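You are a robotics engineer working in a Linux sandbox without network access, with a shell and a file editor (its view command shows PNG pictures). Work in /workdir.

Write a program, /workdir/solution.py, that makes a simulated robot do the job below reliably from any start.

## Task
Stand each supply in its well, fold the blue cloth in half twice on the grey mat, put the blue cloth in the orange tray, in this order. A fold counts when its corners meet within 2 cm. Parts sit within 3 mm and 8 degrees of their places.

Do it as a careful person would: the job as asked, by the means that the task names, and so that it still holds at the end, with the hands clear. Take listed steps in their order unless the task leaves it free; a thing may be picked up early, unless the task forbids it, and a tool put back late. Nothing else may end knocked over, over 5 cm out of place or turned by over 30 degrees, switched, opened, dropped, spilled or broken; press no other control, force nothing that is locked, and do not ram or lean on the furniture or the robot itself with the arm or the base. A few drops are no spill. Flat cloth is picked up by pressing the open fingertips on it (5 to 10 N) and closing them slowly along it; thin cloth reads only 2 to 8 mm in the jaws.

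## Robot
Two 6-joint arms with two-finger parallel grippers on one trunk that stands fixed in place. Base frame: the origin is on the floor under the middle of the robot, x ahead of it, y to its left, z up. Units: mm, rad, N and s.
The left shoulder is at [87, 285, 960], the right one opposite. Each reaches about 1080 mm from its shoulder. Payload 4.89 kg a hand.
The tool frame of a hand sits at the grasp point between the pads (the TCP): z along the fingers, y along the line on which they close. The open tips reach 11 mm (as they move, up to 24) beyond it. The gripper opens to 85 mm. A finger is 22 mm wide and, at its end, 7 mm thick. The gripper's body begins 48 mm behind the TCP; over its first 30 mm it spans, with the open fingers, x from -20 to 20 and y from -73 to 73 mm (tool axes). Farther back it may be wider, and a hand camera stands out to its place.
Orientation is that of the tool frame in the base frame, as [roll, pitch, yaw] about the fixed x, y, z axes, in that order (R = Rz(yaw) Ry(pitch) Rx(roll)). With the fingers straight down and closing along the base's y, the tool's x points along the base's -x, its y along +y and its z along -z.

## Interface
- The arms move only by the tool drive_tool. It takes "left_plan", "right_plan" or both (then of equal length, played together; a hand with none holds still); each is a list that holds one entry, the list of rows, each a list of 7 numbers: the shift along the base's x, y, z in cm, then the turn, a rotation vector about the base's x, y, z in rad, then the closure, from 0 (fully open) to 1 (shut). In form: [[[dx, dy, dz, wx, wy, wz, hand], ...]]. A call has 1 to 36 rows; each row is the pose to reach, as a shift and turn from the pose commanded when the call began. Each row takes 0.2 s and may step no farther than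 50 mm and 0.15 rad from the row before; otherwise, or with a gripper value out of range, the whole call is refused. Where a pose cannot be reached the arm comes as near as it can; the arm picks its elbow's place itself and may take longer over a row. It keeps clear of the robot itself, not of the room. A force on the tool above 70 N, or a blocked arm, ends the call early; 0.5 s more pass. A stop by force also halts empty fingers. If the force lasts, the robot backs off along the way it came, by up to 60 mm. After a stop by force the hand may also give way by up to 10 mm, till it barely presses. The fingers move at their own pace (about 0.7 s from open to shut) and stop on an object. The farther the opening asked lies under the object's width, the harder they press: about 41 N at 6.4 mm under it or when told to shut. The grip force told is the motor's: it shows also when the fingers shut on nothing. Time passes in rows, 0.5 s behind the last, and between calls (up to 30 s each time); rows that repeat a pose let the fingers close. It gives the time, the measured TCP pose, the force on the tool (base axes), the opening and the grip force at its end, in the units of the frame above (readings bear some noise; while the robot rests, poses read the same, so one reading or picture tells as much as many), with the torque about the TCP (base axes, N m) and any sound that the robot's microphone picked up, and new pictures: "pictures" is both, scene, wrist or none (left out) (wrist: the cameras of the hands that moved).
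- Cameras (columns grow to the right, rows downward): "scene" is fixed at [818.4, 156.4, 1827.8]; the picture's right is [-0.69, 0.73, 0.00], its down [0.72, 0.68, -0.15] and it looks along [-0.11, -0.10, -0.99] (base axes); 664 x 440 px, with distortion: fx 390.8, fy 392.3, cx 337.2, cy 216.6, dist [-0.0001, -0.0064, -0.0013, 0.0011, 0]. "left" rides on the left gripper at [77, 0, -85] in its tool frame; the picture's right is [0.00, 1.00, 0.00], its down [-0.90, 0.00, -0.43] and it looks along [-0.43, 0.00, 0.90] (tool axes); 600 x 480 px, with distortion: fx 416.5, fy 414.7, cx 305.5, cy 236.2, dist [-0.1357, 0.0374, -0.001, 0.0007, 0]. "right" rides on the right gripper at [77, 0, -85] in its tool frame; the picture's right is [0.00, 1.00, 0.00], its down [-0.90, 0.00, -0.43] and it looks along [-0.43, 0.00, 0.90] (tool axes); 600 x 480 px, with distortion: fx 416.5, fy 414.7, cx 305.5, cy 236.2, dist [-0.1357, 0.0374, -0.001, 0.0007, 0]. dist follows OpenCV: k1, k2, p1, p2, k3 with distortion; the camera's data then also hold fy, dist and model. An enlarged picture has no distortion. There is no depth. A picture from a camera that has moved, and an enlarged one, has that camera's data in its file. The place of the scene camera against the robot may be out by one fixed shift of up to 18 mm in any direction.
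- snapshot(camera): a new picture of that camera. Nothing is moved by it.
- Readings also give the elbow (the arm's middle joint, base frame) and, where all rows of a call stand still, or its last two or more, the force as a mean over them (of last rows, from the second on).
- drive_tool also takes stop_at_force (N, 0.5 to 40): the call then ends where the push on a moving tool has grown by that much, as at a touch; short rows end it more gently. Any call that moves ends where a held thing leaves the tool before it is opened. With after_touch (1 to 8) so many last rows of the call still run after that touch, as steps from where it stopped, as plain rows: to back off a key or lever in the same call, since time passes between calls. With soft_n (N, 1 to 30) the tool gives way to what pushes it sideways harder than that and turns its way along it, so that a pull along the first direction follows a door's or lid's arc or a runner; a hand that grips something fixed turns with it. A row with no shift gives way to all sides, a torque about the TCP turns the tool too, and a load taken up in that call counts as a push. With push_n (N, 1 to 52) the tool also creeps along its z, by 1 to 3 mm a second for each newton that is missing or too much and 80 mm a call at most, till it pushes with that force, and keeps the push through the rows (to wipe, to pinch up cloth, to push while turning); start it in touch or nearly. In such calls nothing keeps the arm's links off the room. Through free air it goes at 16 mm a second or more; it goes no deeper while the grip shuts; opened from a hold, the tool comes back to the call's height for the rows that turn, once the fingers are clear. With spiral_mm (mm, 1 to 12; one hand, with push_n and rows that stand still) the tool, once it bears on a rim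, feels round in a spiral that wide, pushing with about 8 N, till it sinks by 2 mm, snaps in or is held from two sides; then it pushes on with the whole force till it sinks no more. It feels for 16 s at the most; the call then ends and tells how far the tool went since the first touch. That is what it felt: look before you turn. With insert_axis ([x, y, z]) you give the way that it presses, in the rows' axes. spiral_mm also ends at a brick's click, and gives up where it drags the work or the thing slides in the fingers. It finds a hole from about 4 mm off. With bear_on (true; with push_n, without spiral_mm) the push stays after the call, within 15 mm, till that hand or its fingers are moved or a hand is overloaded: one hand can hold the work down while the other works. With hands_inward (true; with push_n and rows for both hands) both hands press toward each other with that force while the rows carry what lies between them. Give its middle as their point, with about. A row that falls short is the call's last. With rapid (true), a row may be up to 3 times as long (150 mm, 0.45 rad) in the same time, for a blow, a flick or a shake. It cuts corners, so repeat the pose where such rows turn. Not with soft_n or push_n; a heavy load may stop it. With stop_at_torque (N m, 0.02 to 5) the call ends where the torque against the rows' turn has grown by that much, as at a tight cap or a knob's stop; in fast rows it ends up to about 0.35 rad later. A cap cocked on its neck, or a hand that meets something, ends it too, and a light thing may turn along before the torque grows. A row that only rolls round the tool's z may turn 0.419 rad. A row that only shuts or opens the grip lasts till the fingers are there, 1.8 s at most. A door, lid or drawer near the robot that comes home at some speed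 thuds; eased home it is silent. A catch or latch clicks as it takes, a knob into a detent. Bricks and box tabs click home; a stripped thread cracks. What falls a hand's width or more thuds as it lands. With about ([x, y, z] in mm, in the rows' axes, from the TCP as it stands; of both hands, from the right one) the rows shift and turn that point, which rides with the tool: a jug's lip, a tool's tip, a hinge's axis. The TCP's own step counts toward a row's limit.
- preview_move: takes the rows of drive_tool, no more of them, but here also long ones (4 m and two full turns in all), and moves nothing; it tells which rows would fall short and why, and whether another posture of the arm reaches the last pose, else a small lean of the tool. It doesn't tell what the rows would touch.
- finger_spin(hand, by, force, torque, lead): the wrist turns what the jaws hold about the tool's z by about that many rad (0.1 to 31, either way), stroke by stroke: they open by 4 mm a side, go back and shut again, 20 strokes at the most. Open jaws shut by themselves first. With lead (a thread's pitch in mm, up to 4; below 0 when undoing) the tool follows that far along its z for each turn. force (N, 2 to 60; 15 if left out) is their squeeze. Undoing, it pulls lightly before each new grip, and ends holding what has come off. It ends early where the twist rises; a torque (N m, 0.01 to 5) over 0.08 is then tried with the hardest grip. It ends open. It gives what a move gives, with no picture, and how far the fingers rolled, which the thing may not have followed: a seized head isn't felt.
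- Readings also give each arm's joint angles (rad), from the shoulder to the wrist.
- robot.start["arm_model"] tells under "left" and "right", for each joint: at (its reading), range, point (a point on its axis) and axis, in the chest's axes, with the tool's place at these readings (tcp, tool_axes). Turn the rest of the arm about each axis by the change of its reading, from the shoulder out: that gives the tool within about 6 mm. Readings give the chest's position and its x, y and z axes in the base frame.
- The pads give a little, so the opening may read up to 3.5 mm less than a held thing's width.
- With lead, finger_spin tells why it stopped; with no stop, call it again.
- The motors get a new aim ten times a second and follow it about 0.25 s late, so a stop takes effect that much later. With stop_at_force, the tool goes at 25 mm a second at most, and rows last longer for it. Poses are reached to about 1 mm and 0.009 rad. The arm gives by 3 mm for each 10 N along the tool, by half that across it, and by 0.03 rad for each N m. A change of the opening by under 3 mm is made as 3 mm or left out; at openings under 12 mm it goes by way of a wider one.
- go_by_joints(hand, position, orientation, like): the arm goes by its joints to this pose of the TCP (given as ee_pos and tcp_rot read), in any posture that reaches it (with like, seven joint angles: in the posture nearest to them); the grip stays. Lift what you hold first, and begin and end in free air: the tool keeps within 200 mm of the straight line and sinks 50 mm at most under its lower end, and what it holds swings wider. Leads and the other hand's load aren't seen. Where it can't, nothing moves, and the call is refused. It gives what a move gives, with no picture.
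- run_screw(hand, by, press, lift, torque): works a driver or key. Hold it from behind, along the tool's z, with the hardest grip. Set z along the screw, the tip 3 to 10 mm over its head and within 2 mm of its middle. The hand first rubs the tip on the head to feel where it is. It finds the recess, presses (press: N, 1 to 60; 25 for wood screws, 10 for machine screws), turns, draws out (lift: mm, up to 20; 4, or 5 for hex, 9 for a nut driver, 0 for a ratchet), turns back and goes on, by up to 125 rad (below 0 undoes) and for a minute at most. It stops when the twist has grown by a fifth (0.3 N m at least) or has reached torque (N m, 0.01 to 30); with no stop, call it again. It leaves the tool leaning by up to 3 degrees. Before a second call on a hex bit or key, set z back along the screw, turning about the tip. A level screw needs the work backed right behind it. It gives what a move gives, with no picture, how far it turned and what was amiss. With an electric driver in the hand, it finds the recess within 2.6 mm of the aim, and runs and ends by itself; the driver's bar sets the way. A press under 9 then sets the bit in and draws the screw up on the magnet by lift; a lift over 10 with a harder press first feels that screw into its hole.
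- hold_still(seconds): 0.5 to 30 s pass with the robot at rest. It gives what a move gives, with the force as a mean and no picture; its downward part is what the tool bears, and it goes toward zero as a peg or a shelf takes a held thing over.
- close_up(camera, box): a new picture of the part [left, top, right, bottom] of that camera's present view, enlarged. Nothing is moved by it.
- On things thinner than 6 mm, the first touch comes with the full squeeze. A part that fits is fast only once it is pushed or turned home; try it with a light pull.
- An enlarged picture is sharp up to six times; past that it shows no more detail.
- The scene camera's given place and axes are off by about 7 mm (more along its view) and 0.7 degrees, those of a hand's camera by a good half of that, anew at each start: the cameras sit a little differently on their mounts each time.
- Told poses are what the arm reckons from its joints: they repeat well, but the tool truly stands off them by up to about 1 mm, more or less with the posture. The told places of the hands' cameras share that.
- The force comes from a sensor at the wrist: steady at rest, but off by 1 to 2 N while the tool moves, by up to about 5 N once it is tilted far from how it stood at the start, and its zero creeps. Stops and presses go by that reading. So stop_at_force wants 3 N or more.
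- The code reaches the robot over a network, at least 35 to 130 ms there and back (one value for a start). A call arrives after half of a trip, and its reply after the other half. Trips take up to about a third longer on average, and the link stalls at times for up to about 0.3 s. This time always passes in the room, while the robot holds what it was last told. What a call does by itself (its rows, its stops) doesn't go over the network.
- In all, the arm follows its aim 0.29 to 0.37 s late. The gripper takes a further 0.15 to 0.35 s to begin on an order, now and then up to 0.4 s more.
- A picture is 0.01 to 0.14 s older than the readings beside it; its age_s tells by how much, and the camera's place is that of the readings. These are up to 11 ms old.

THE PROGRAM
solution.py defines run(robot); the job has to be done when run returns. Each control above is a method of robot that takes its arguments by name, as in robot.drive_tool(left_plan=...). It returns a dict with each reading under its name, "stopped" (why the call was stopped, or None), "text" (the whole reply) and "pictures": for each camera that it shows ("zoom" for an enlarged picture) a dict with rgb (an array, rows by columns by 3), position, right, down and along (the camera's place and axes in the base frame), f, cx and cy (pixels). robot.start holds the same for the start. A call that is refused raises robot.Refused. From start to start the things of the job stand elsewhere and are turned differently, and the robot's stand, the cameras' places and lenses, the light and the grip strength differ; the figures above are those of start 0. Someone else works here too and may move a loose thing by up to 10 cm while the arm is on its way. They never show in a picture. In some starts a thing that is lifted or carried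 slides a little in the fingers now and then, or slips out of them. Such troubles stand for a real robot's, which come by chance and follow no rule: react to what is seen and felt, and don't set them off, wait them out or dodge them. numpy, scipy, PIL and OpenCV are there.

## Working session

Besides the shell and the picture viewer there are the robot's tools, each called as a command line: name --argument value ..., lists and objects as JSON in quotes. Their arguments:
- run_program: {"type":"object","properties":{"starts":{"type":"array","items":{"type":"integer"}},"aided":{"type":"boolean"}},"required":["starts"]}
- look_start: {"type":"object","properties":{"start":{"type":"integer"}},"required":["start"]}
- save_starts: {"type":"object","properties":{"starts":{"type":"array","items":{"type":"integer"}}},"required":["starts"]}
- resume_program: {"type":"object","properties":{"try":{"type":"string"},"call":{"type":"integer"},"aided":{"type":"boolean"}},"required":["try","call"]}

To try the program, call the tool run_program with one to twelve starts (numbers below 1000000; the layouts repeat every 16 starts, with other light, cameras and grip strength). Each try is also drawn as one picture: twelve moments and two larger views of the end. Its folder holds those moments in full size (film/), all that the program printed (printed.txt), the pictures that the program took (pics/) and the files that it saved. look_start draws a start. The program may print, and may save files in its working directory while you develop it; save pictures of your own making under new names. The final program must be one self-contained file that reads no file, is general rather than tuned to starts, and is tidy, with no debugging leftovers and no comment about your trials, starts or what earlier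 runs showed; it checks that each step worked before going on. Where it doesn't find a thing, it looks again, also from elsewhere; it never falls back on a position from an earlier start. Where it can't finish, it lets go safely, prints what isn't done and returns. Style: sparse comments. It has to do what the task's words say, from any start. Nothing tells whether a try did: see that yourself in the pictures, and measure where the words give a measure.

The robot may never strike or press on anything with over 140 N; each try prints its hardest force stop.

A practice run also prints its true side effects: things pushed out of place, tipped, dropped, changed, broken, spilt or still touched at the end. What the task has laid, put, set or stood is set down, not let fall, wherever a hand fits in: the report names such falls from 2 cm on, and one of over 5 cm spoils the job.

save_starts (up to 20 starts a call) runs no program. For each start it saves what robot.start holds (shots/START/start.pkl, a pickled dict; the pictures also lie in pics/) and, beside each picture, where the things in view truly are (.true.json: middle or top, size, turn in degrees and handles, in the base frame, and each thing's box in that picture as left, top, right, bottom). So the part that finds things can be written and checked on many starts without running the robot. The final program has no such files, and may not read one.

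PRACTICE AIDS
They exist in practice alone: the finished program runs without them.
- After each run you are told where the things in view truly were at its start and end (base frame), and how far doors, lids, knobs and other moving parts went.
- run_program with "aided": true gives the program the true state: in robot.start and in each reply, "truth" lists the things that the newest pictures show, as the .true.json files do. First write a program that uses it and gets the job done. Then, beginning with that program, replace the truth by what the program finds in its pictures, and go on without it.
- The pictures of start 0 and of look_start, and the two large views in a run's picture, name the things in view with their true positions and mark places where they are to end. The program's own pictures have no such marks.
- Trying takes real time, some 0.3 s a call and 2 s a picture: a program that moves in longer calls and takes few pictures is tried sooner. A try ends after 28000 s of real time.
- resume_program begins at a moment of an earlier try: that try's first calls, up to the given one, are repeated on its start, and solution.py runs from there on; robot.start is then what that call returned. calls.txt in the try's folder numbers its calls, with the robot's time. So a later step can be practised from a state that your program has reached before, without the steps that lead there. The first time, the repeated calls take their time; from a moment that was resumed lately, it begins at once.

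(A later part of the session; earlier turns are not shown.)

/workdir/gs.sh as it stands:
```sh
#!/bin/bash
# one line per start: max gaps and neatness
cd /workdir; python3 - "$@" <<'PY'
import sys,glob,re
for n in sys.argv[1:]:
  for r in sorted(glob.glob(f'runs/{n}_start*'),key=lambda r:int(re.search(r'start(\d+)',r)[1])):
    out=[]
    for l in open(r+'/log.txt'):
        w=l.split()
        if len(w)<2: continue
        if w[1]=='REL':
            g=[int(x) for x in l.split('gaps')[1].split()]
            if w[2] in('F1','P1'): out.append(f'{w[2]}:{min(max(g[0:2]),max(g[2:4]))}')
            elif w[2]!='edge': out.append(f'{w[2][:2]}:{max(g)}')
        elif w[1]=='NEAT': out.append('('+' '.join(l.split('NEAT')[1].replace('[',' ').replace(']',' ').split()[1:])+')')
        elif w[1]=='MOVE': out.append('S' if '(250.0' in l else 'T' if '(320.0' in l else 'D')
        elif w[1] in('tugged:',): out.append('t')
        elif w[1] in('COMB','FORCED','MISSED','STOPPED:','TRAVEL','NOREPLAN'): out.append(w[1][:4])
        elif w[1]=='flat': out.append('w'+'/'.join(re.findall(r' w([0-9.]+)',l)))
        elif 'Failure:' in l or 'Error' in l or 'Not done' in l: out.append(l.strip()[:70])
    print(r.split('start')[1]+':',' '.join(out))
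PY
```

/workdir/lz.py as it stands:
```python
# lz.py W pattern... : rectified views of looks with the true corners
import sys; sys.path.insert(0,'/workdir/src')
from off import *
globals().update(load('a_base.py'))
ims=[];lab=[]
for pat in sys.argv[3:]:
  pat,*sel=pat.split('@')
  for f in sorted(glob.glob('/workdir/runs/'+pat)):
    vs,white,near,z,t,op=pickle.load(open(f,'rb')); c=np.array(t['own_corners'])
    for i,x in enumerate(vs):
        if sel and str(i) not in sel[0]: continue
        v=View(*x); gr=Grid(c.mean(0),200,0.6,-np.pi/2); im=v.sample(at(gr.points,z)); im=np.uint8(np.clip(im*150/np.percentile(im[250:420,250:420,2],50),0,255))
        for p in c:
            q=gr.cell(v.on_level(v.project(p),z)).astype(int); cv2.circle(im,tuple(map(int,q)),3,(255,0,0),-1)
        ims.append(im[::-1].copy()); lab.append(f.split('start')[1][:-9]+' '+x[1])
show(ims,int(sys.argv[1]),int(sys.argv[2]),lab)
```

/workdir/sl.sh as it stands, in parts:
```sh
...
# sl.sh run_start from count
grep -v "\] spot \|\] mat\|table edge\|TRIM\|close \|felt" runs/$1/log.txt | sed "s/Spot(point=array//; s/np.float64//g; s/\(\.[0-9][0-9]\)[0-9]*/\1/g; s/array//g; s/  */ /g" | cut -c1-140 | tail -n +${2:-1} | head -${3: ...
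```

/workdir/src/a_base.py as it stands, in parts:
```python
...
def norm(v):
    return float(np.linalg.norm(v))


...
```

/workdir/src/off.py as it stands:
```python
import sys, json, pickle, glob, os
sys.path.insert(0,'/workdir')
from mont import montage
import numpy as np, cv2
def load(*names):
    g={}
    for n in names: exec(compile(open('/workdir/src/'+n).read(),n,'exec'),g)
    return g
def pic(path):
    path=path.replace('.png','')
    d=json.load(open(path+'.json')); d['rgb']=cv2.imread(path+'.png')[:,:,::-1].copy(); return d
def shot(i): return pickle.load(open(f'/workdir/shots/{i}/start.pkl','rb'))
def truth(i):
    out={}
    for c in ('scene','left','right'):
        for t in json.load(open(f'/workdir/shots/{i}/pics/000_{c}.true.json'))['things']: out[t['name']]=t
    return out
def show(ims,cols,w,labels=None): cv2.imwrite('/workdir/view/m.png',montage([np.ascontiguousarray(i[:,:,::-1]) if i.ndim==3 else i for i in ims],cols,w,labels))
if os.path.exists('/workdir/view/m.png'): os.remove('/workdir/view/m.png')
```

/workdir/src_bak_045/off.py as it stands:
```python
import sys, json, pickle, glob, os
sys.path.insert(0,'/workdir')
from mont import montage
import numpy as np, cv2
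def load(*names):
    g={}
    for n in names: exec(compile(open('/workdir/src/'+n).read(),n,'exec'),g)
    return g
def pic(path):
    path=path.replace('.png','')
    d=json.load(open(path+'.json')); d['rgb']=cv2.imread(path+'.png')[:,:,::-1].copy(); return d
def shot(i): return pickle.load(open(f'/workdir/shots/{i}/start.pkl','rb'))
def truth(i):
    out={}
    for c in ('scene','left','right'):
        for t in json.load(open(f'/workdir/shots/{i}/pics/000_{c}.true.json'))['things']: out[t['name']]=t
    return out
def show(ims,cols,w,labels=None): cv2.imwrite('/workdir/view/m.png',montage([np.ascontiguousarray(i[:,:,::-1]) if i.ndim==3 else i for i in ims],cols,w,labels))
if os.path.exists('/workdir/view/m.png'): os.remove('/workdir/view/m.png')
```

View /workdir/view/m.png

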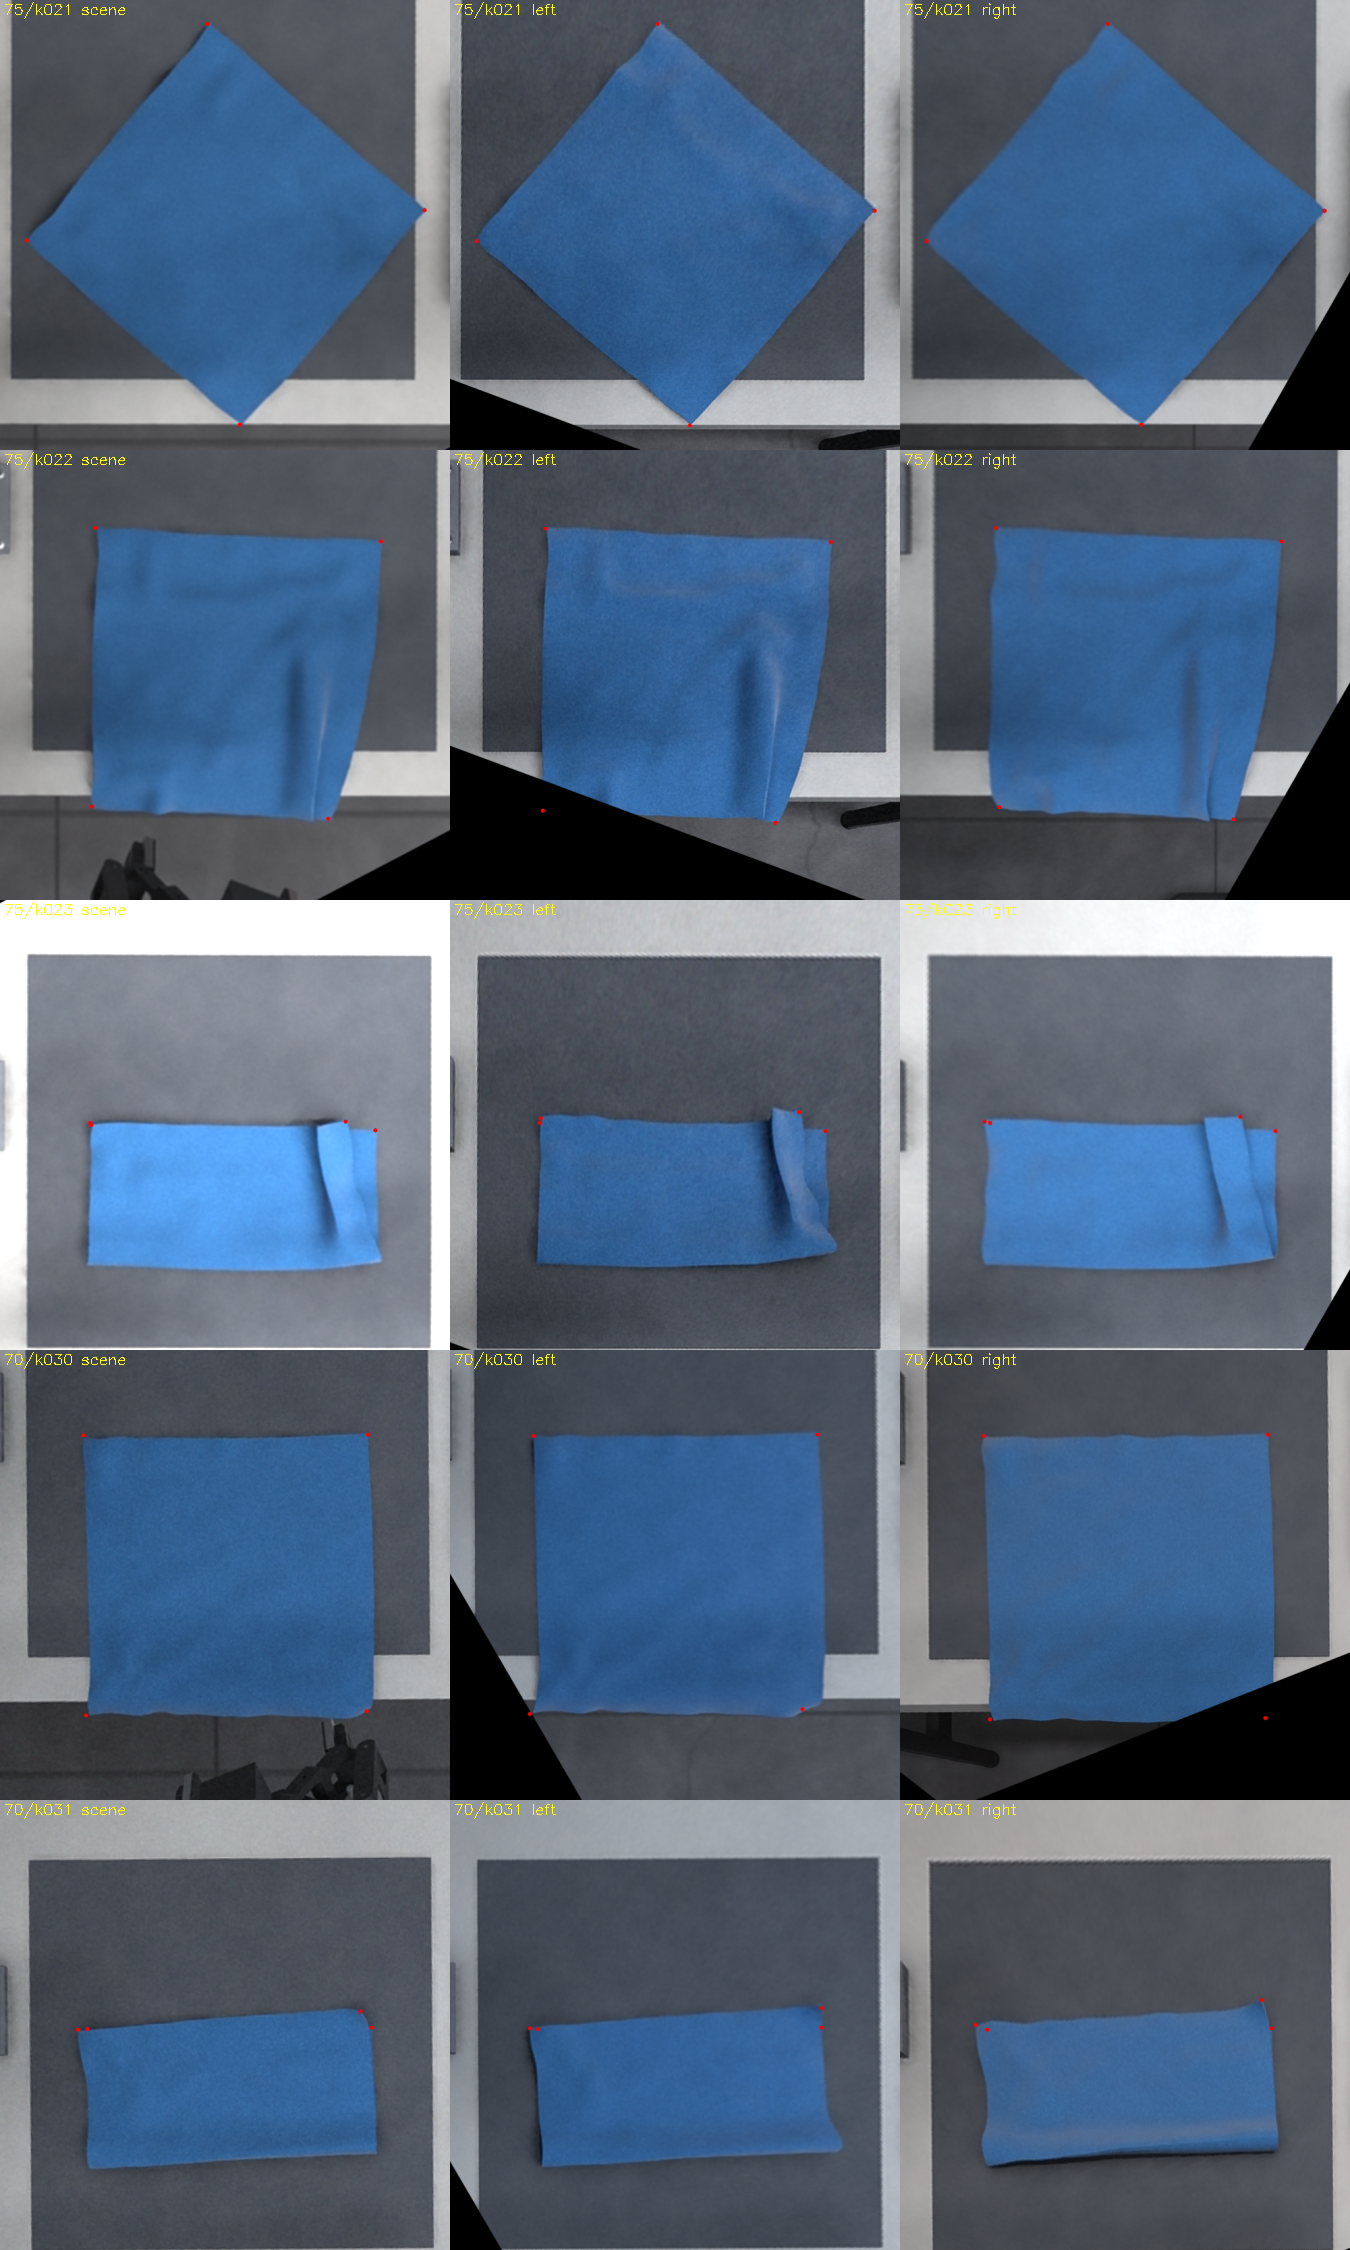

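```bash
cd /workdir && cat fo.py; python3 fo.py 045 046; ./gs.sh 044 045 | cut -c1-220
```

```text
import sys,glob,re,numpy as np
np.set_printoptions(precision=0,suppress=True,linewidth=200)
def cs(l):
    m=re.search(r"(-?\d+ -?\d+ \d+\|){3}-?\d+ -?\d+ \d+",l); return np.array([[float(x) for x in c.split()] for c in m[0].split('|')]) if m else None
rows={1:[],2:[]}
for n in sys.argv[1:]:
  for r in sorted(glob.glob(f'runs/{n}_start*'),key=lambda r:int(re.search(r'start(\d+)',r)[1])):
    L=open(r+'/log.txt').readlines()
    k=int(re.search(r'start(\d+)',r)[1]); a=-np.pi/4*(k%16==4); F=np.array([np.cos(a),np.sin(a),0]); A=np.array([-np.sin(a),np.cos(a),0])
    for i,l in enumerate(L):
        if 'flat pinch' not in l: continue
        try:
            j=next(x for x in range(i,len(L)) if ' laid' in L[x]); e=next(x for x in range(j,len(L)) if 'SEEN' in L[x] or 'REL' in L[x])
        except StopIteration: continue
        if 'SEEN' not in L[e] or any('MISSED' in x for x in L[i:j]): continue
        c0,c1,c2=cs(l),cs(L[j]),cs(L[e])
        if c0 is None or c1 is None or c2 is None: continue
        near=np.argsort(c0@F)[:2]; far=np.argsort(c0@F)[2:]
        f=1 if np.linalg.norm(c0[near[0]]-c0[near[1]])>100 else 2
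        key=(lambda ix: ix[np.argsort(-c0[ix]@A)]) if f==1 else (lambda ix: ix[np.argsort(c0[ix,2])])
        near,far=key(near),key(far)
        H=lambda s:[np.array([float(v) for v in re.split('[ ;]',m)]) for m in re.findall(r'[LR]\(([^)]*)\)',s)]
        h0,h1=H(l),H(L[j])
        w=0 if f==1 else int(np.argmin([np.linalg.norm(h[:2]-c0[near[0],:2]) for h in h0]))
        ref=(c0[far]@F).mean() if f==2 else c0[far[0]]@F
        rows[f].append(f"{n}_{k:<3} hand{w} bite {h0[w][:3]@F-c0[near]@F} tip@laid {h1[w][:3]@F-ref:.0f} lean {h1[w][4:]@F[:2]:.2f} far@laid {(c1[far]-c0[far])@F} near@laid {c1[near]@F-ref} z{c1[near,2]-743} far@end {(c2[far]-c0[far])@F} over {(c2[near]-c2[far])@F} side {(c2[near]-c2[far])@A}".replace('.]',']').replace('. ',' '))
for f in (1,2): print('F',f); print('\n'.join(re.sub(' +',' ',x) for x in rows[f]))
F 1
045_57 hand0 bite [14 18] tip@laid -13 lean 0.27 far@laid [0 1] near@laid [-16 -24] z[30 32] far@end [0 1] over [5 2] side [-3 2]
045_58 hand0 bite [18 14] tip@laid -18 lean -0.02 far@laid [0 0] near@laid [-18 -11] z[33 31] far@end [0 1] over [2 6] side [-5 -4]
045_59 hand0 bite [ 1 -8] tip@laid -12 lean -0.01 far@laid [22 -3] near@laid [-14 -1] z[21 10] far@end [22 -4] over [-12 -3] side [-3 2]
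045_60 hand0 bite [ 0 10] tip@laid -16 lean -0.03 far@laid [2 1] near@laid [-15 -12] z[22 29] far@end [2 1] over [-7 -3] side [-5 1]
045_61 hand0 bite [16 15] tip@laid -16 lean -0.03 far@laid [-2 5] near@laid [-16 -8] z[33 28] far@end [-2 6] over [9 5] side [-3 -4]
045_62 hand0 bite [14 8] tip@laid -12 lean -0.02 far@laid [4 1] near@laid [-12 -14] z[32 25] far@end [6 0] over [-1 -1] side [3 6]
045_63 hand0 bite [-2 8] tip@laid -17 lean -0.32 far@laid [2 1] near@laid [-18 -6] z[17 24] far@end [2 2] over [-16 -2] side [-6 -4]
045_64 hand0 bite [ 8 12] tip@laid -14 lean 0.27 far@laid [1 1] near@laid [-16 -21] z[26 28] far@end [1 1] over [ 0 -1] side [-1 -2]
045_65 hand0 bite [ 8 -6] tip@laid -12 lean -0.04 far@laid [ 0 18] near@laid [-10 -13] z[28 13] far@end [ 2 17] over [ 2 -11] side [2 7]
045_66 hand0 bite [17 17] tip@laid -11 lean -0.02 far@laid [-1 1] near@laid [-11 -21] z[33 30] far@end [-1 1] over [14 13] side [-17 1]
045_67 hand0 bite [ 2 13] tip@laid -8 lean -0.03 far@laid [6 1] near@laid [-8 -8] z[20 30] far@end [5 0] over [-3 4] side [-3 -6]
045_69 hand0 bite [19 13] tip@laid -14 lean -0.03 far@laid [4 0] near@laid [-14 -4] z[35 30] far@end [4 0] over [11 6] side [-1 2]
046_70 hand0 bite [12 13] tip@laid -17 lean -0.03 far@laid [0 0] near@laid [-14 -12] z[26 34] far@end [0 0] over [-1 13] side [7 9]
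046_71 hand0 bite [ 9 17] tip@laid -14 lean -0.03 far@laid [ 2 15] near@laid [-13 -19] z[27 36] far@end [ 3 15] over [-2 0] side [ 0 -1]
046_75 hand0 bite [10 18] tip@laid -11 lean -0.03 far@laid [1 9] near@laid [-10 -18] z[26 40] far@end [2 9] over [-2 8] side [-1 29]
046_79 hand0 bite [16 11] tip@laid -12 lean -0.31 far@laid [9 2] near@laid [-8 -6] z[33 29] far@end [9 1] over [4 4] side [6 1]
046_81 hand0 bite [ 8 14] tip@laid -14 lean -0.03 far@laid [7 2] near@laid [-11 -14] z[24 32] far@end [7 2] over [-7 -1] side [1 3]
046_82 hand0 bite [ 8 14] tip@laid -16 lean -0.03 far@laid [0 2] near@laid [-15 -12] z[24 32] far@end [0 2] over [ 1 -1] side [3 3]
046_83 hand0 bite [ 9 14] tip@laid -11 lean -0.02 far@laid [1 0] near@laid [-11 -14] z[25 31] far@end [1 0] over [ 0 -1] side [ -5 -10]
046_84 hand0 bite [15 16] tip@laid -79 lean 0.80 far@laid [-64 -71] near@laid [-93 -73] z[31 33] far@end [-64 -71] over [27 13] side [-3 -1]
046_116 hand0 bite [12 17] tip@laid -82 lean 0.80 far@laid [-69 -66] near@laid [-91 -79] z[27 34] far@end [-70 -66] over [13 10] side [1 1]
046_132 hand0 bite [10 12] tip@laid -85 lean 0.81 far@laid [-62 -69] near@laid [-93 -76] z[25 28] far@end [-62 -68] over [-2 2] side [4 2]
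F 2
045_57 hand1 bite [11 9] tip@laid -10 lean -0.02 far@laid [0 2] near@laid [-12 -10] z[29 24] far@end [1 2] over [2 8] side [-11 -7]
045_58 hand0 bite [8 4] tip@laid -15 lean -0.03 far@laid [0 2] near@laid [-15 -14] z[30 23] far@end [0 2] over [ 4 -2] side [5 0]
045_59 hand1 bite [ 8 10] tip@laid -14 lean -0.32 far@laid [0 1] near@laid [-12 -10] z[28 27] far@end [0 1] over [-2 1] side [-1 -2]
045_60 hand0 bite [8 6] tip@laid -15 lean -0.03 far@laid [2 2] near@laid [-16 -14] z[32 27] far@end [2 2] over [-3 1] side [ 1 -2]
045_61 hand0 bite [10 7] tip@laid -13 lean -0.03 far@laid [-1 -1] near@laid [-12 -12] z[35 29] far@end [-1 -1] over [12 9] side [-5 -2]
045_62 hand1 bite [6 2] tip@laid -15 lean -0.03 far@laid [1 2] near@laid [-15 -14] z[26 21] far@end [1 2] over [-2 -5] side [-2 0]
045_63 hand0 bite [1 8] tip@laid -14 lean -0.04 far@laid [ 8 10] near@laid [-14 -14] z[18 26] far@end [8 9] over [-6 -8] side [-16 3]
045_64 hand0 bite [9 9] tip@laid -16 lean -0.05 far@laid [0 1] near@laid [-16 -14] z[31 30] far@end [0 1] over [1 3] side [3 3]
045_65 hand0 bite [ 8 14] tip@laid -7 lean 0.00 far@laid [8 9] near@laid [-8 -8] z[30 34] far@end [ 8 10] over [-4 15] side [ 1 13]
045_66 hand1 bite [7 6] tip@laid -10 lean -0.29 far@laid [1 5] near@laid [-9 -5] z[28 27] far@end [1 5] over [-15 10] side [-16 -2]
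045_67 hand0 bite [4 6] tip@laid -11 lean -0.31 far@laid [3 3] near@laid [-10 -10] z[26 25] far@end [3 3] over [4 2] side [-2 -5]
045_69 hand0 bite [4 4] tip@laid -10 lean -0.04 far@laid [1 1] near@laid [-10 -10] z[27 24] far@end [1 1] over [6 9] side [3 9]
046_70 hand0 bite [ 3 10] tip@laid -9 lean -0.03 far@laid [11 10] near@laid [-10 -8] z[24 26] far@end [11 14] over [-10 6] side [19 -1]
046_71 hand0 bite [8 9] tip@laid -13 lean 0.26 far@laid [1 1] near@laid [-16 -14] z[26 26] far@end [1 1] over [4 6] side [4 2]
046_75 hand1 bite [ 14 -12] tip@laid -13 lean -0.31 far@laid [0 0] near@laid [-10 -82] z[33 2] far@end [0 0] over [ -6 -81] side [ 3 41]
046_79 hand1 bite [16 17] tip@laid -12 lean -0.01 far@laid [7 7] near@laid [-13 -12] z[37 35] far@end [7 7] over [12 9] side [1 3]
046_81 hand0 bite [ 8 11] tip@laid -18 lean -0.04 far@laid [1 0] near@laid [-18 -16] z[29 30] far@end [1 4] over [-1 8] side [ 1 -6]
046_82 hand1 bite [9 7] tip@laid -14 lean -0.04 far@laid [0 0] near@laid [-12 -12] z[29 25] far@end [-1 0] over [5 2] side [2 6]
046_83 hand1 bite [ 4 13] tip@laid -14 lean -0.02 far@laid [10 12] near@laid [-14 -14] z[26 32] far@end [ 9 12] over [-8 8] side [-3 1]
046_84 hand0 bite [12 12] tip@laid -13 lean -0.63 far@laid [5 4] near@laid [-5 0] z[30 23] far@end [5 4] over [-4 1] side [ 13 -25]
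046_116 hand0 bite [8 5] tip@laid -13 lean -0.57 far@laid [1 1] near@laid [-4 -1] z[29 20] far@end [1 1] over [-1 0] side [-6 1]
046_132 hand0 bite [17 16] tip@laid -9 lean -0.62 far@laid [-1 -1] near@laid [-1 -3] z[32 28] far@end [-1 -1] over [11 10] side [4 3]
0: S S t COMB t t w1.6/1.6 F1:16 P1:15 (9.4 6.8 0.96) FORC S S S S S S S t COMB COMB t t w1.6/1.6 F1:12 P1:10 (12.9 6.9 0.96) w2.5/2.5 F2:20 P2:21 (9.7 7.1 0.94) w4.0 F2:21 P2:20 (4.5 2.6 0.97)
3: S t t t t w1.4/1.4 F1:11 P1:9 (8.5 5.2 0.97) FORC S STOP S S S S S S S S S S t t t w2.2/2.2 F1:28 P1:27 (11.1 5.7 0.95) w2.5/2.5 F2:28 P2:26 (10.9 7.6 0.93) S S S S S D S S S S S S S S S S S t COMB COMB S S S <run_pat
4: S t t w2.0/1.6 F1:13 P1:13 (11.8 3.5 0.96) w2.4 F2:18 P2:19 (8.2 4.6 0.96) TRAV TRAV TRAV F2:21 P2:22 (10.7 5.5 0.95) TRAV TRAV TRAV F2:24 P2:24 (12. 5.6 0.94) S S S S COMB COMB t t t t w2.0/2.0 F1:23 P1:18 (15.2 6.1 
5: S t t w1.7/1.7 F1:13 P1:10 (12.9 7.5 0.96) w2.3/2.3 F2:17 P2:15 (10. 9. 0.95) S S S S S S S S t COMB t t w1.7/1.7 F1:11 P1:8 (12.3 7.5 0.95) w2.3/2.7 F2:13 P2:12 (8.9 8.2 0.96) w4.0 F2:11 P2:11 (6.9 6.2 0.96) FORC D S
9: S S t COMB t w1.6/1.6 F1:7 P1:5 (13. 5.5 0.96) FORC S S S S S S S S D S S S S S S S S S S S S S S COMB <run_path>.Failure: the cloth could not be spread
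10: S t t w1.6/1.6 F1:8 P1:7 (11.3 4.5 0.97) w2.3/2.3 F2:13 P2:12 (7. 3.2 0.97) FORC S S S S S S S S S t t t w2.0/1.6 F1:11 P1:9 (13.1 2.7 0.93) S S S S S S S S S t t w1.6/2.0 F1:13 P1:12 (11.9 4.8 0.94) w2.3/2.3 F2:18 P
11: S STOP S S COMB t t w1.7/1.7 F1:22 P1:17 (12.6 5.2 0.95) w2.5/2.5 F2:16 P2:16 (8.3 8.2 0.94) w4.5 F2:15 P2:13 (5.8 5.1 0.96) FORC S S S S S S S t COMB COMB t w1.7/2.0 F1:13 P1:10 (7.5 3.3 0.96) w2.5/2.5 F2:24 P2:23 (
13: S t t t t t w11.2/1.6 F1:17 P1:17 (12. 6.3 0.95) w2.3/2.3 F2:16 P2:17 (9.5 8.1 0.96) S S S S t COMB t t w1.6/1.6 F1:18 P1:14 (11.4 4.2 0.96) w2.3/2.3 F2:17 P2:17 (9. 8.2 0.95) FORC S S S S S S S t COMB t w1.6/2.1 F1:
14: S S S COMB t t w2.4/1.9 F1:16 P1:13 (8.1 3.8 0.97) w2.9/2.9 F2:15 P2:15 (10. 6.7 0.93) S S S S S D S D S S S S D S COMB COMB S COMB COMB t S COMB COMB <run_path>.Failure: the cloth could not be spread
16: S S t t w1.9/1.5 F1:9 P1:8 (10. 6. 0.97) w2.3/2.3 F2:11 P2:9 (7.9 5.2 0.97) FORC S S S S S COMB t t w1.5/1.9 F1:11 P1:10 (11.9 4.7 0.96) w2.3/2.3 F2:11 P2:10 (8.2 4.4 0.97) w4.6 F2:11 P2:11 (5.8 3.2 0.96)
18: S S COMB t COMB t w11.5/1.9 F1:26 P1:20 (10.2 3.9 0.96) FORC S S S S S S S D D S S S S S S S S S S COMB t COMB t t t <run_path>.Failure: the cloth could not be spread
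20: S S S S D S S S S S S S S S S COMB COMB <run_path>.Failure: the cloth could not be spread
57: S S COMB t w1.6/1.6 F1:6 P1:6 (10.8 6.6 0.96) w2.4/2.4 F2:14 P2:14 (12.1 7.2 0.95) w4.9 F2:11 P2:11 (6.5 5.8 0.96)
58: S t t w1.5/1.9 F1:7 P1:8 (11.9 5.1 0.97) w2.2/2.2 F2:9 P2:9 (8. 4.1 0.96) w4.1 F2:7 P2:7 (5.5 3.6 0.96)
59: S S t t t t t w1.9/1.2 F1:19 P1:12 (12.6 4.8 0.96) w2.4/2.4 F2:11 P2:10 (6.3 6.1 0.97) w4.3 F2:13 P2:11 (5.1 2.1 0.97)
60: S S t COMB COMB t w2.1/1.5 F1:15 P1:12 (10. 2.9 0.98) w2.4/2.4 F2:10 P2:9 (7.3 5.1 0.97) w4.5 F2:14 P2:11 (6.1 3.9 0.96)
61: S t w1.6/1.6 F1:10 P1:10 (11.1 6.4 0.96) w2.4/2.8 F2:15 P2:15 (9.1 5. 0.96) w4.0 F2:12 P2:12 (6.3 5.9 0.96)
62: S S S S t t t w1.5/1.5 F1:9 P1:10 (11.1 4.9 0.96) w2.5/2.5 F2:12 P2:11 (5. 5. 0.98) w4.4 F2:14 P2:11 (5. 2.6 0.98)
63: S COMB t COMB S t COMB COMB t w2.0/2.0 F1:20 P1:20 (9.6 2.9 0.98) w2.7/2.7 F2:20 P2:20 (7.1 6.1 0.95) w4.1 F2:25 P2:27 (7.7 3.9 0.95)
64: S S S S S t w1.6/1.6 F1:7 P1:6 (12.2 4.9 0.96) w2.3/2.3 F2:7 P2:7 (7.2 6.6 0.96) w4.4 F2:8 P2:8 (3.8 2.4 0.97)
65: S S S S S S t w2.0/2.0 F1:16 P1:14 (12.7 7.6 0.93) w2.9/2.3 F2:21 P2:24 (8. 5.6 0.96) w4.4 F2:21 P2:22 (5.5 3.5 0.95)
66: S S COMB t COMB t w2.0/2.0 F1:26 P1:26 (6.9 9.3 0.91) w2.8/2.4 F2:27 P2:25 (10. 8.3 0.93) w3.6 F2:31 P2:32 (11.5 5.3 0.95)
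67: S t COMB t w0.0/2.1 MISS w1.5/1.5 F1:13 P1:10 (10. 5.7 0.96) w2.4/2.4 F2:13 P2:9 (6.9 6.1 0.96) w3.9 F2:16 P2:11 (5. 3.9 0.96)
69: S COMB COMB t t w1.9/1.5 F1:14 P1:13 (16.1 4. 0.95) w2.7/2.7 F2:16 P2:16 (14.1 9. 0.93) w4.2 F2:13 P2:13 (8.3 5.4 0.96)
```

```bash
cd /workdir && grep "SEEN\|MOVE\|COMB\|blunt\|tugged" runs/046_start80/log.txt | sed 's/array//g; s/np.float64//g; s/  */ /g; s/tugged.*/tugged/; s/\(SEEN k[0-9]*\).*\] \(0\.[0-9]*\) .*open/\1 \2/' | cut -c1-100 | paste -s -d' ' | sed 's/\[[0-9|.]*\] //g; s/SEEN/\nSEEN/g'; python3 lz.py 6 300 '046_start80/k0*look*@0' | tail -2
```

```text
SEEN k17 0.26 0.31 gaps 100 185 163 110 196 109 MOVE 1.72 (250.0, 250.0) [([749., -4.]), ([871., -66.])] 
SEEN k18 0.76 0.76 gaps 177 201 228 238 301 298 blunt [-11. 1. -12. -12. -inf -inf -inf -inf] 0.76 tugged 
SEEN k19 0.74 0.74 gaps 178 217 225 222 302 294 MOVE 3.51 (250.0, 250.0) [([875., -79.]), ([869., 96.])] 
SEEN k20 0.77 0.75 gaps 141 181 245 236 311 264 blunt [-12. -13. -10. -12. -inf -inf -inf -inf] 0.77 tugged 
SEEN k21 0.76 0.75 gaps 134 220 248 223 280 303 blunt [-14. -14. -12. -12. 22. 28. -15. -21.] 0.76 tugged 
SEEN k22 0.78 0.78 gaps 156 178 249 229 322 256 blunt [ -4. -11. -13. -14. -20. -23. 16. 33.] 0.78 COMB 
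SEEN k23 0.88 0.87 gaps 169 187 249 241 312 293 blunt [-14. 10. -10. -9. -inf -inf -inf -inf] 0.88 COMB 
SEEN k24 0.89 0.88 gaps 172 186 250 243 314 295 blunt [-12. 9. -11. -9. -inf -inf -inf -inf] 0.89 tugged 
SEEN k25 0.88 0.87 gaps 172 189 253 239 321 287 blunt [-13. 9. -14. -10. 4. 18. -24. -21.] 0.88 tugged 
SEEN k26 0.88 0.87 gaps 174 190 253 239 322 289 blunt [-12. 10. -14. -10. 4. 17. -23. -21.] 0.88 tugged 
SEEN k27 0.88 0.86 gaps 172 190 254 239 323 287 blunt [-12. 9. -14. -10. 4. 18. -23. -22.] 0.88 tugged 
SEEN k28 0.88 0.87 gaps 174 189 255 239 323 288 blunt [-12. 9. -13. -10. 4. 18. -23. -22.] 0.88 MOVE 3.8 (250.0, 250.0) [([983., 3.]), ([858., 143.])] 
SEEN k29 0.75 0.75 gaps 143 171 245 230 293 275 blunt [-12. 9. -13. -5. -inf -inf -inf -inf] 0.75 tugged 
SEEN k30 0.75 0.75 gaps 144 171 244 231 294 274 blunt [-12. 9. -10. -5. 45. 25. -16. -22.] 0.75 tugged 
SEEN k31 0.75 0.75 gaps 142 172 246 235 299 272 MOVE 1.44 (250.0, 250.0) [([989., 22.]), ([865., 133.])] 
SEEN k32 0.71 0.71 gaps 169 165 234 231 308 263 blunt [-13. 11. -11. -7. -inf -inf -inf -inf] 0.71 tugged 
SEEN k33 0.76 0.76 gaps 170 184 235 242 280 312 blunt [-14. -0. -12. -12. 20. 34. -23. -10.] 0.76 tugged 
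SEEN k34 0.86 0.86 gaps 186 190 246 247 324 295 blunt [-12. -4. -12. -10. 6. 15. -23. -21.] 0.86 COMB 
SEEN k35 0.88 0.87 gaps 183 184 243 246 314 297 blunt [-13. -4. -13. -9. -inf -inf -inf -inf] 0.88 tugged 
SEEN k36 0.88 0.87 gaps 187 184 244 252 319 300 blunt [-12. -3. -10. -9. -22. -15. 7. 11.] 0.88 COMB 
SEEN k37 0.94 0.93 gaps 184 256 248 253 306 354 blunt [-14. -16. -13. -7. -inf -inf -inf -inf] 0.94 tugged 
SEEN k38 0.87 0.85 gaps 184 250 244 240 318 329 blunt [ -5. -10. -7. -3. -22. 17. -23. -16.] 0.87 tugged
```

View /workdir/view/m.png

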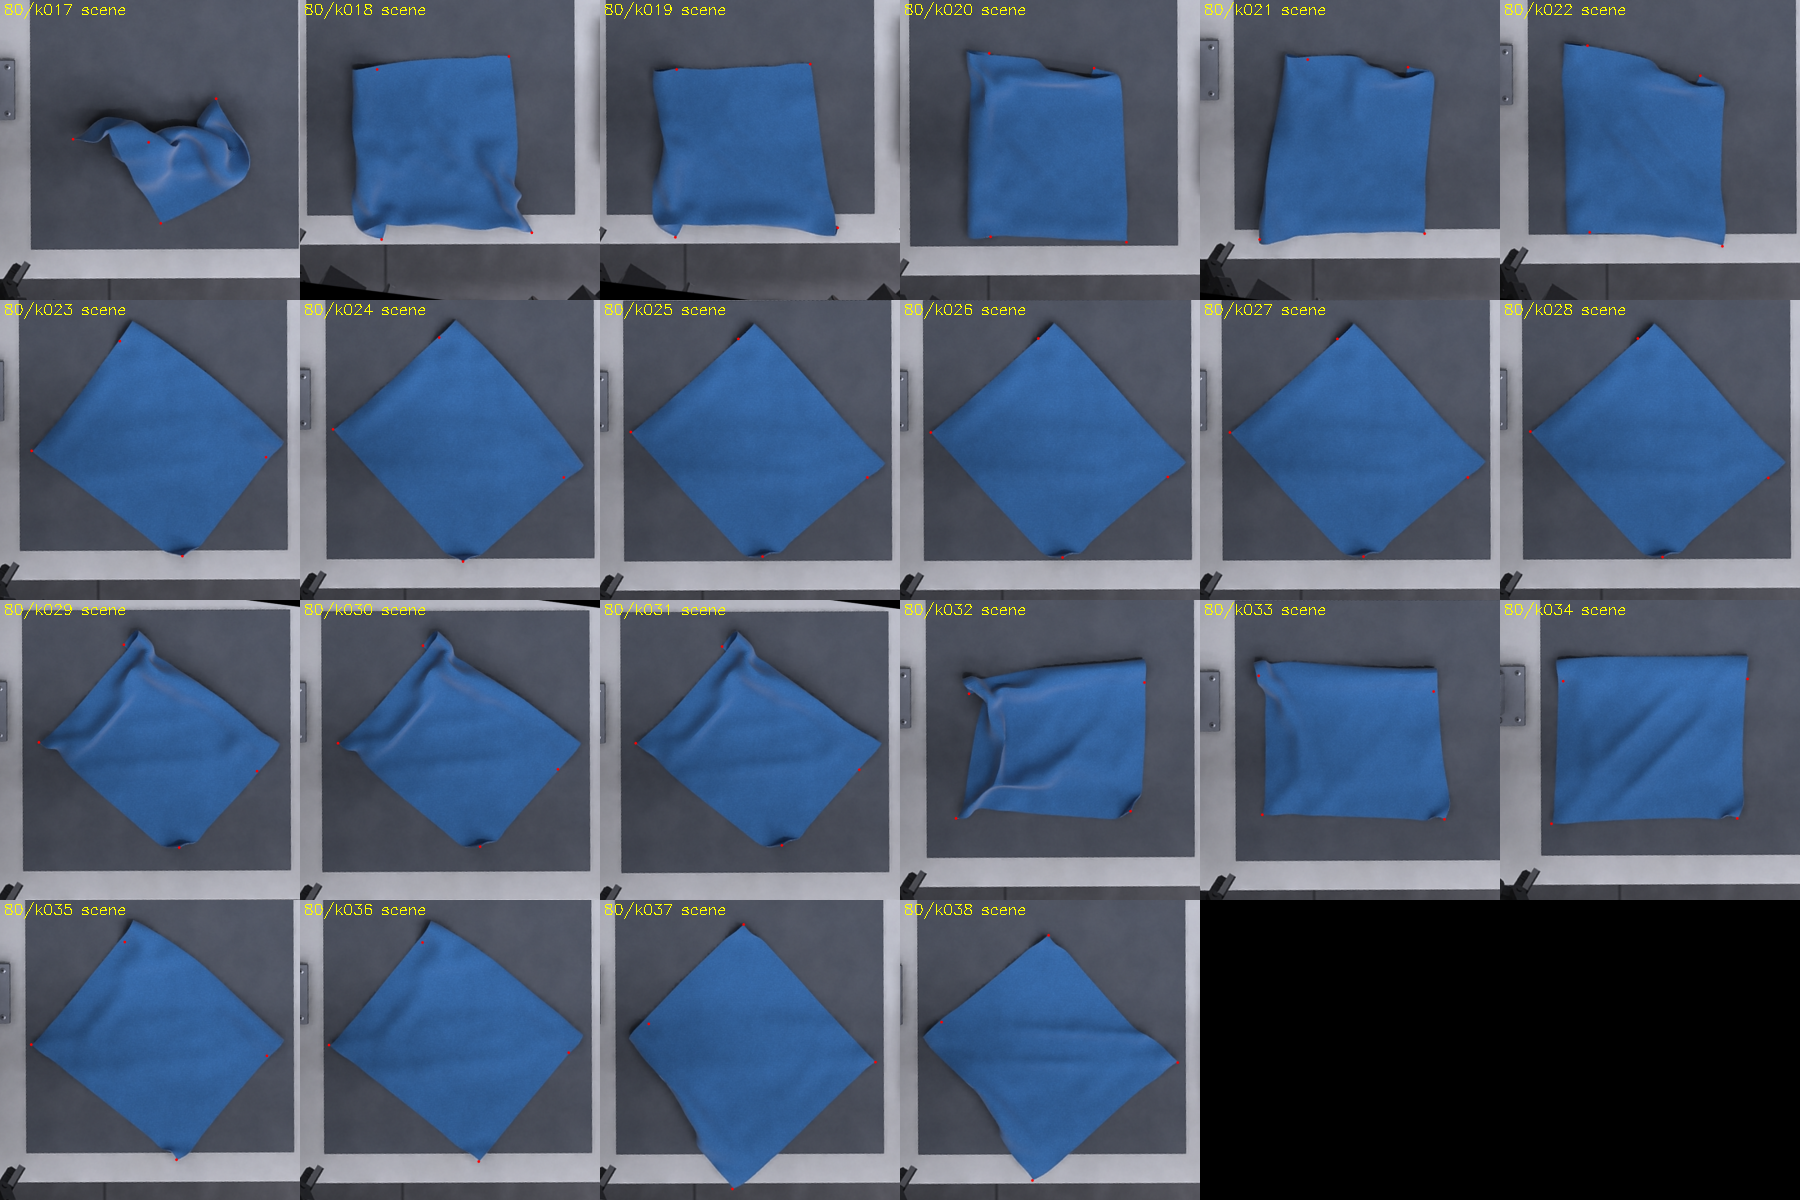

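```bash
cd /workdir && cp -r src src_bak_046 && cat > fr.py <<'EOF'
import sys,glob,re,numpy as np
np.set_printoptions(precision=1,suppress=True,linewidth=200)
def cs(l):
    m=re.search(r"(-?\d+ -?\d+ \d+\|){3}-?\d+ -?\d+ \d+",l); return np.array([[float(x) for x in c.split()] for c in m[0].split('|')]) if m else None
R=[]
for n in [a for a in sys.argv[1:] if a[0]!='-']:
  for r in sorted(glob.glob(f'runs/{n}_start*'),key=lambda r:int(re.search(r'start(\d+)',r)[1])):
    L=open(r+'/log.txt').readlines()
    k=int(re.search(r'start(\d+)',r)[1]); a=-np.pi/4*(k%16==4); F=np.array([np.cos(a),np.sin(a),0]); A=np.array([-np.sin(a),np.cos(a),0])
    for i,l in enumerate(L):
        if 'flat pinch' not in l: continue
        try:
            j=next(x for x in range(i,len(L)) if ' laid' in L[x]); e=next(x for x in range(j,len(L)) if 'SEEN' in L[x] or 'REL' in L[x])
        except StopIteration: continue
        if 'SEEN' not in L[e] or any('MISSED' in x for x in L[i:j]): continue
        c0,c1,c2=cs(l),cs(L[j]),cs(L[e])
        if c0 is None or c1 is None or c2 is None: continue
        near=np.argsort(c0@F)[:2]; far=np.argsort(c0@F)[2:]
        f=1 if np.linalg.norm(c0[near[0]]-c0[near[1]])>100 else 2
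        H=lambda s:[np.array([float(v) for v in re.split('[ ;]',m)]) for m in re.findall(r'[LR]\(([^)]*)\)',s)]
        h0,h1=H(l),H(L[j])
        if f==1: groups=[([near[np.argsort(-c0[near]@A)][w]],[far[np.argsort(-c0[far]@A)][w]],w) for w in (0,1)]
        else: groups=[(near,far,int(np.argmin([np.linalg.norm(h[:2]-c0[near[0],:2]) for h in h0])))]
        for N,Fa,w in groups:
            m=lambda c,ix:c[ix].mean(0)
            bite=(h0[w][:3]-m(c0,N))@F
            res=(m(c2,N)-h1[w][:3])@F-bite
            lat=((m(c2,N)-h1[w][:3])-(m(c0,N)-h0[w][:3]))@A
            R.append((int(n),k,f,w,h1[w][4:]@F[:2]*10,h1[w][4:]@A[:2]*10,bite,res,lat,(m(c2,Fa)-m(c0,Fa))@F,(m(c2,Fa)-m(c0,Fa))@A,(m(c2,N)-m(c2,Fa))@F,(m(c2,N)-m(c2,Fa))@A))
R=np.array(R)
print('run start fold hand leanF leanA bite res lat dragF dragA over side')
for f in (1,2):
  for name,sel in (('usual',R[:,1]%16!=4),('turned',R[:,1]%16==4)):
    r=R[(R[:,2]==f)&sel&(R[:,6]>4)]
    if not len(r): continue
    print('F',f,name,len(r)); 
    if name=='turned' or '-v' in sys.argv: print(r.round().astype(int))
    print(' med',np.median(r[:,4:],0),'\n sd ',r[:,4:].std(0))
EOF
python3 fr.py 040 041 042 043 044 045 046; grep -n "" runs/044_start10/calls.txt | sed -n '1,3p'; grep "SEEN\|flat pinch" runs/044_start10/log.txt | head -7 | cut -c1-80;  grep "tugged" runs/044_start10/log.txt | head -3 | cut -c1-80
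```

```text
run start fold hand leanF leanA bite res lat dragF dragA over side
F 1 usual 83
 med [-0.3  0.  12.3  4.6  0.   1.   0.   1.  -1. ] 
 sd  [1.5 1.1 3.6 3.8 3.1 3.8 1.3 4.9 5.1]
F 1 turned 8
[[ 44   4   1   0   8  -2  10   7   3 -23  -3 -13   1]
 [ 44   4   1   1  -5  -7   5   6   0 -33  -3   1   1]
 [ 46  84   1   0   8  -2  15  26  -5 -64   4  27  -3]
 [ 46  84   1   1  -6  -5  13   6  -3 -71  -1  13  -1]
 [ 46 116   1   0   8  -3  12  13   1 -70  -1  13   1]
 [ 46 116   1   1  -6  -4  14   6   0 -66  -3  10   1]
 [ 46 132   1   0   8  -2  10  11  -2 -62  -4  -2   4]
 [ 46 132   1   1  -5  -7   8   4  -1 -68  -6   2   2]]
 med [  1.6  -3.5  11.2   6.8  -0.7 -65.4  -2.8   6.    1.4] 
 sd  [ 6.8  1.9  3.3  6.7  2.3 17.4  2.5 11.2  1.9]
F 2 usual 37
 med [-0.3 -2.2  8.3 10.8  0.2  3.   0.   3.5 -1. ] 
 sd  [1.2 3.7 3.1 3.6 1.8 3.9 1.  5.8 4. ]
F 2 turned 5
[[ 44   4   2   0  -6  -3  11   3   1   5  -1  -1   1]
 [ 44   4   2   0  -6  -2  15  -3  -4   9   0  -9  -4]
 [ 46  84   2   0  -6  -2  12   3   0   4   1  -2  -6]
 [ 46 116   2   0  -6  -5   6   7   0   1   0  -1  -2]
 [ 46 132   2   0  -6  -2  16   2   0  -1  -1  10   3]]
 med [-6.2 -2.3 12.   2.6 -0.   4.2 -0.4 -1.1 -2.1] 
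 sd  [0.2 1.1 3.5 3.1 1.7 3.3 0.8 6.2 3.3]
1:1 0.1 s snapshot
2:2 4.0 s drive_tool
3:3 4.1 s snapshot
[61] SEEN k1 [ 828. -101.] [201. 169.] 0.3 831 24 743|843 -72 743|884 -160 743|7
[184] SEEN k2 [735. -82.] [254. 239.] 0.9 841 54 743|852 -202 743|614 -199 757|6
[214] SEEN k3 [729. -87.] [256. 251.] 0.99 848 49 743|852 -204 743|610 -216 754|
[239] SEEN k4 [728. -85.] [254. 254.] 1.0 848 49 743|855 -204 743|607 -217 752|5
[266] SEEN k5 [710. -99.] [258. 253.] 0.99 834 32 743|834 -222 743|585 -227 752|
[289|155.0] flat pinch: L(595.2 2.0 743.8;-1.72 1.40 -0.25) F(-0.7 -0.7 0.3) w1.
[330] SEEN k6 [774. -98.] [257. 129.] 0.51 836 32 743|834 -222 743|840 -224 748|
[203|99.0] tugged: L(630.9 10.7 742.1;-1.47 0.01 0.00) F(0.3 -2.4 4.1) w30.4 R(6
[228|113.4] tugged: L(637.2 -191.2 742.3;0.06 0.09 0.00) F(1.6 -0.4 2.5) w30.4 R
[1964|719.7] tugged: L(686.3 -187.1 744.6;-0.07 0.19 -0.01) F(-0.8 0.1 -0.4) w29
```

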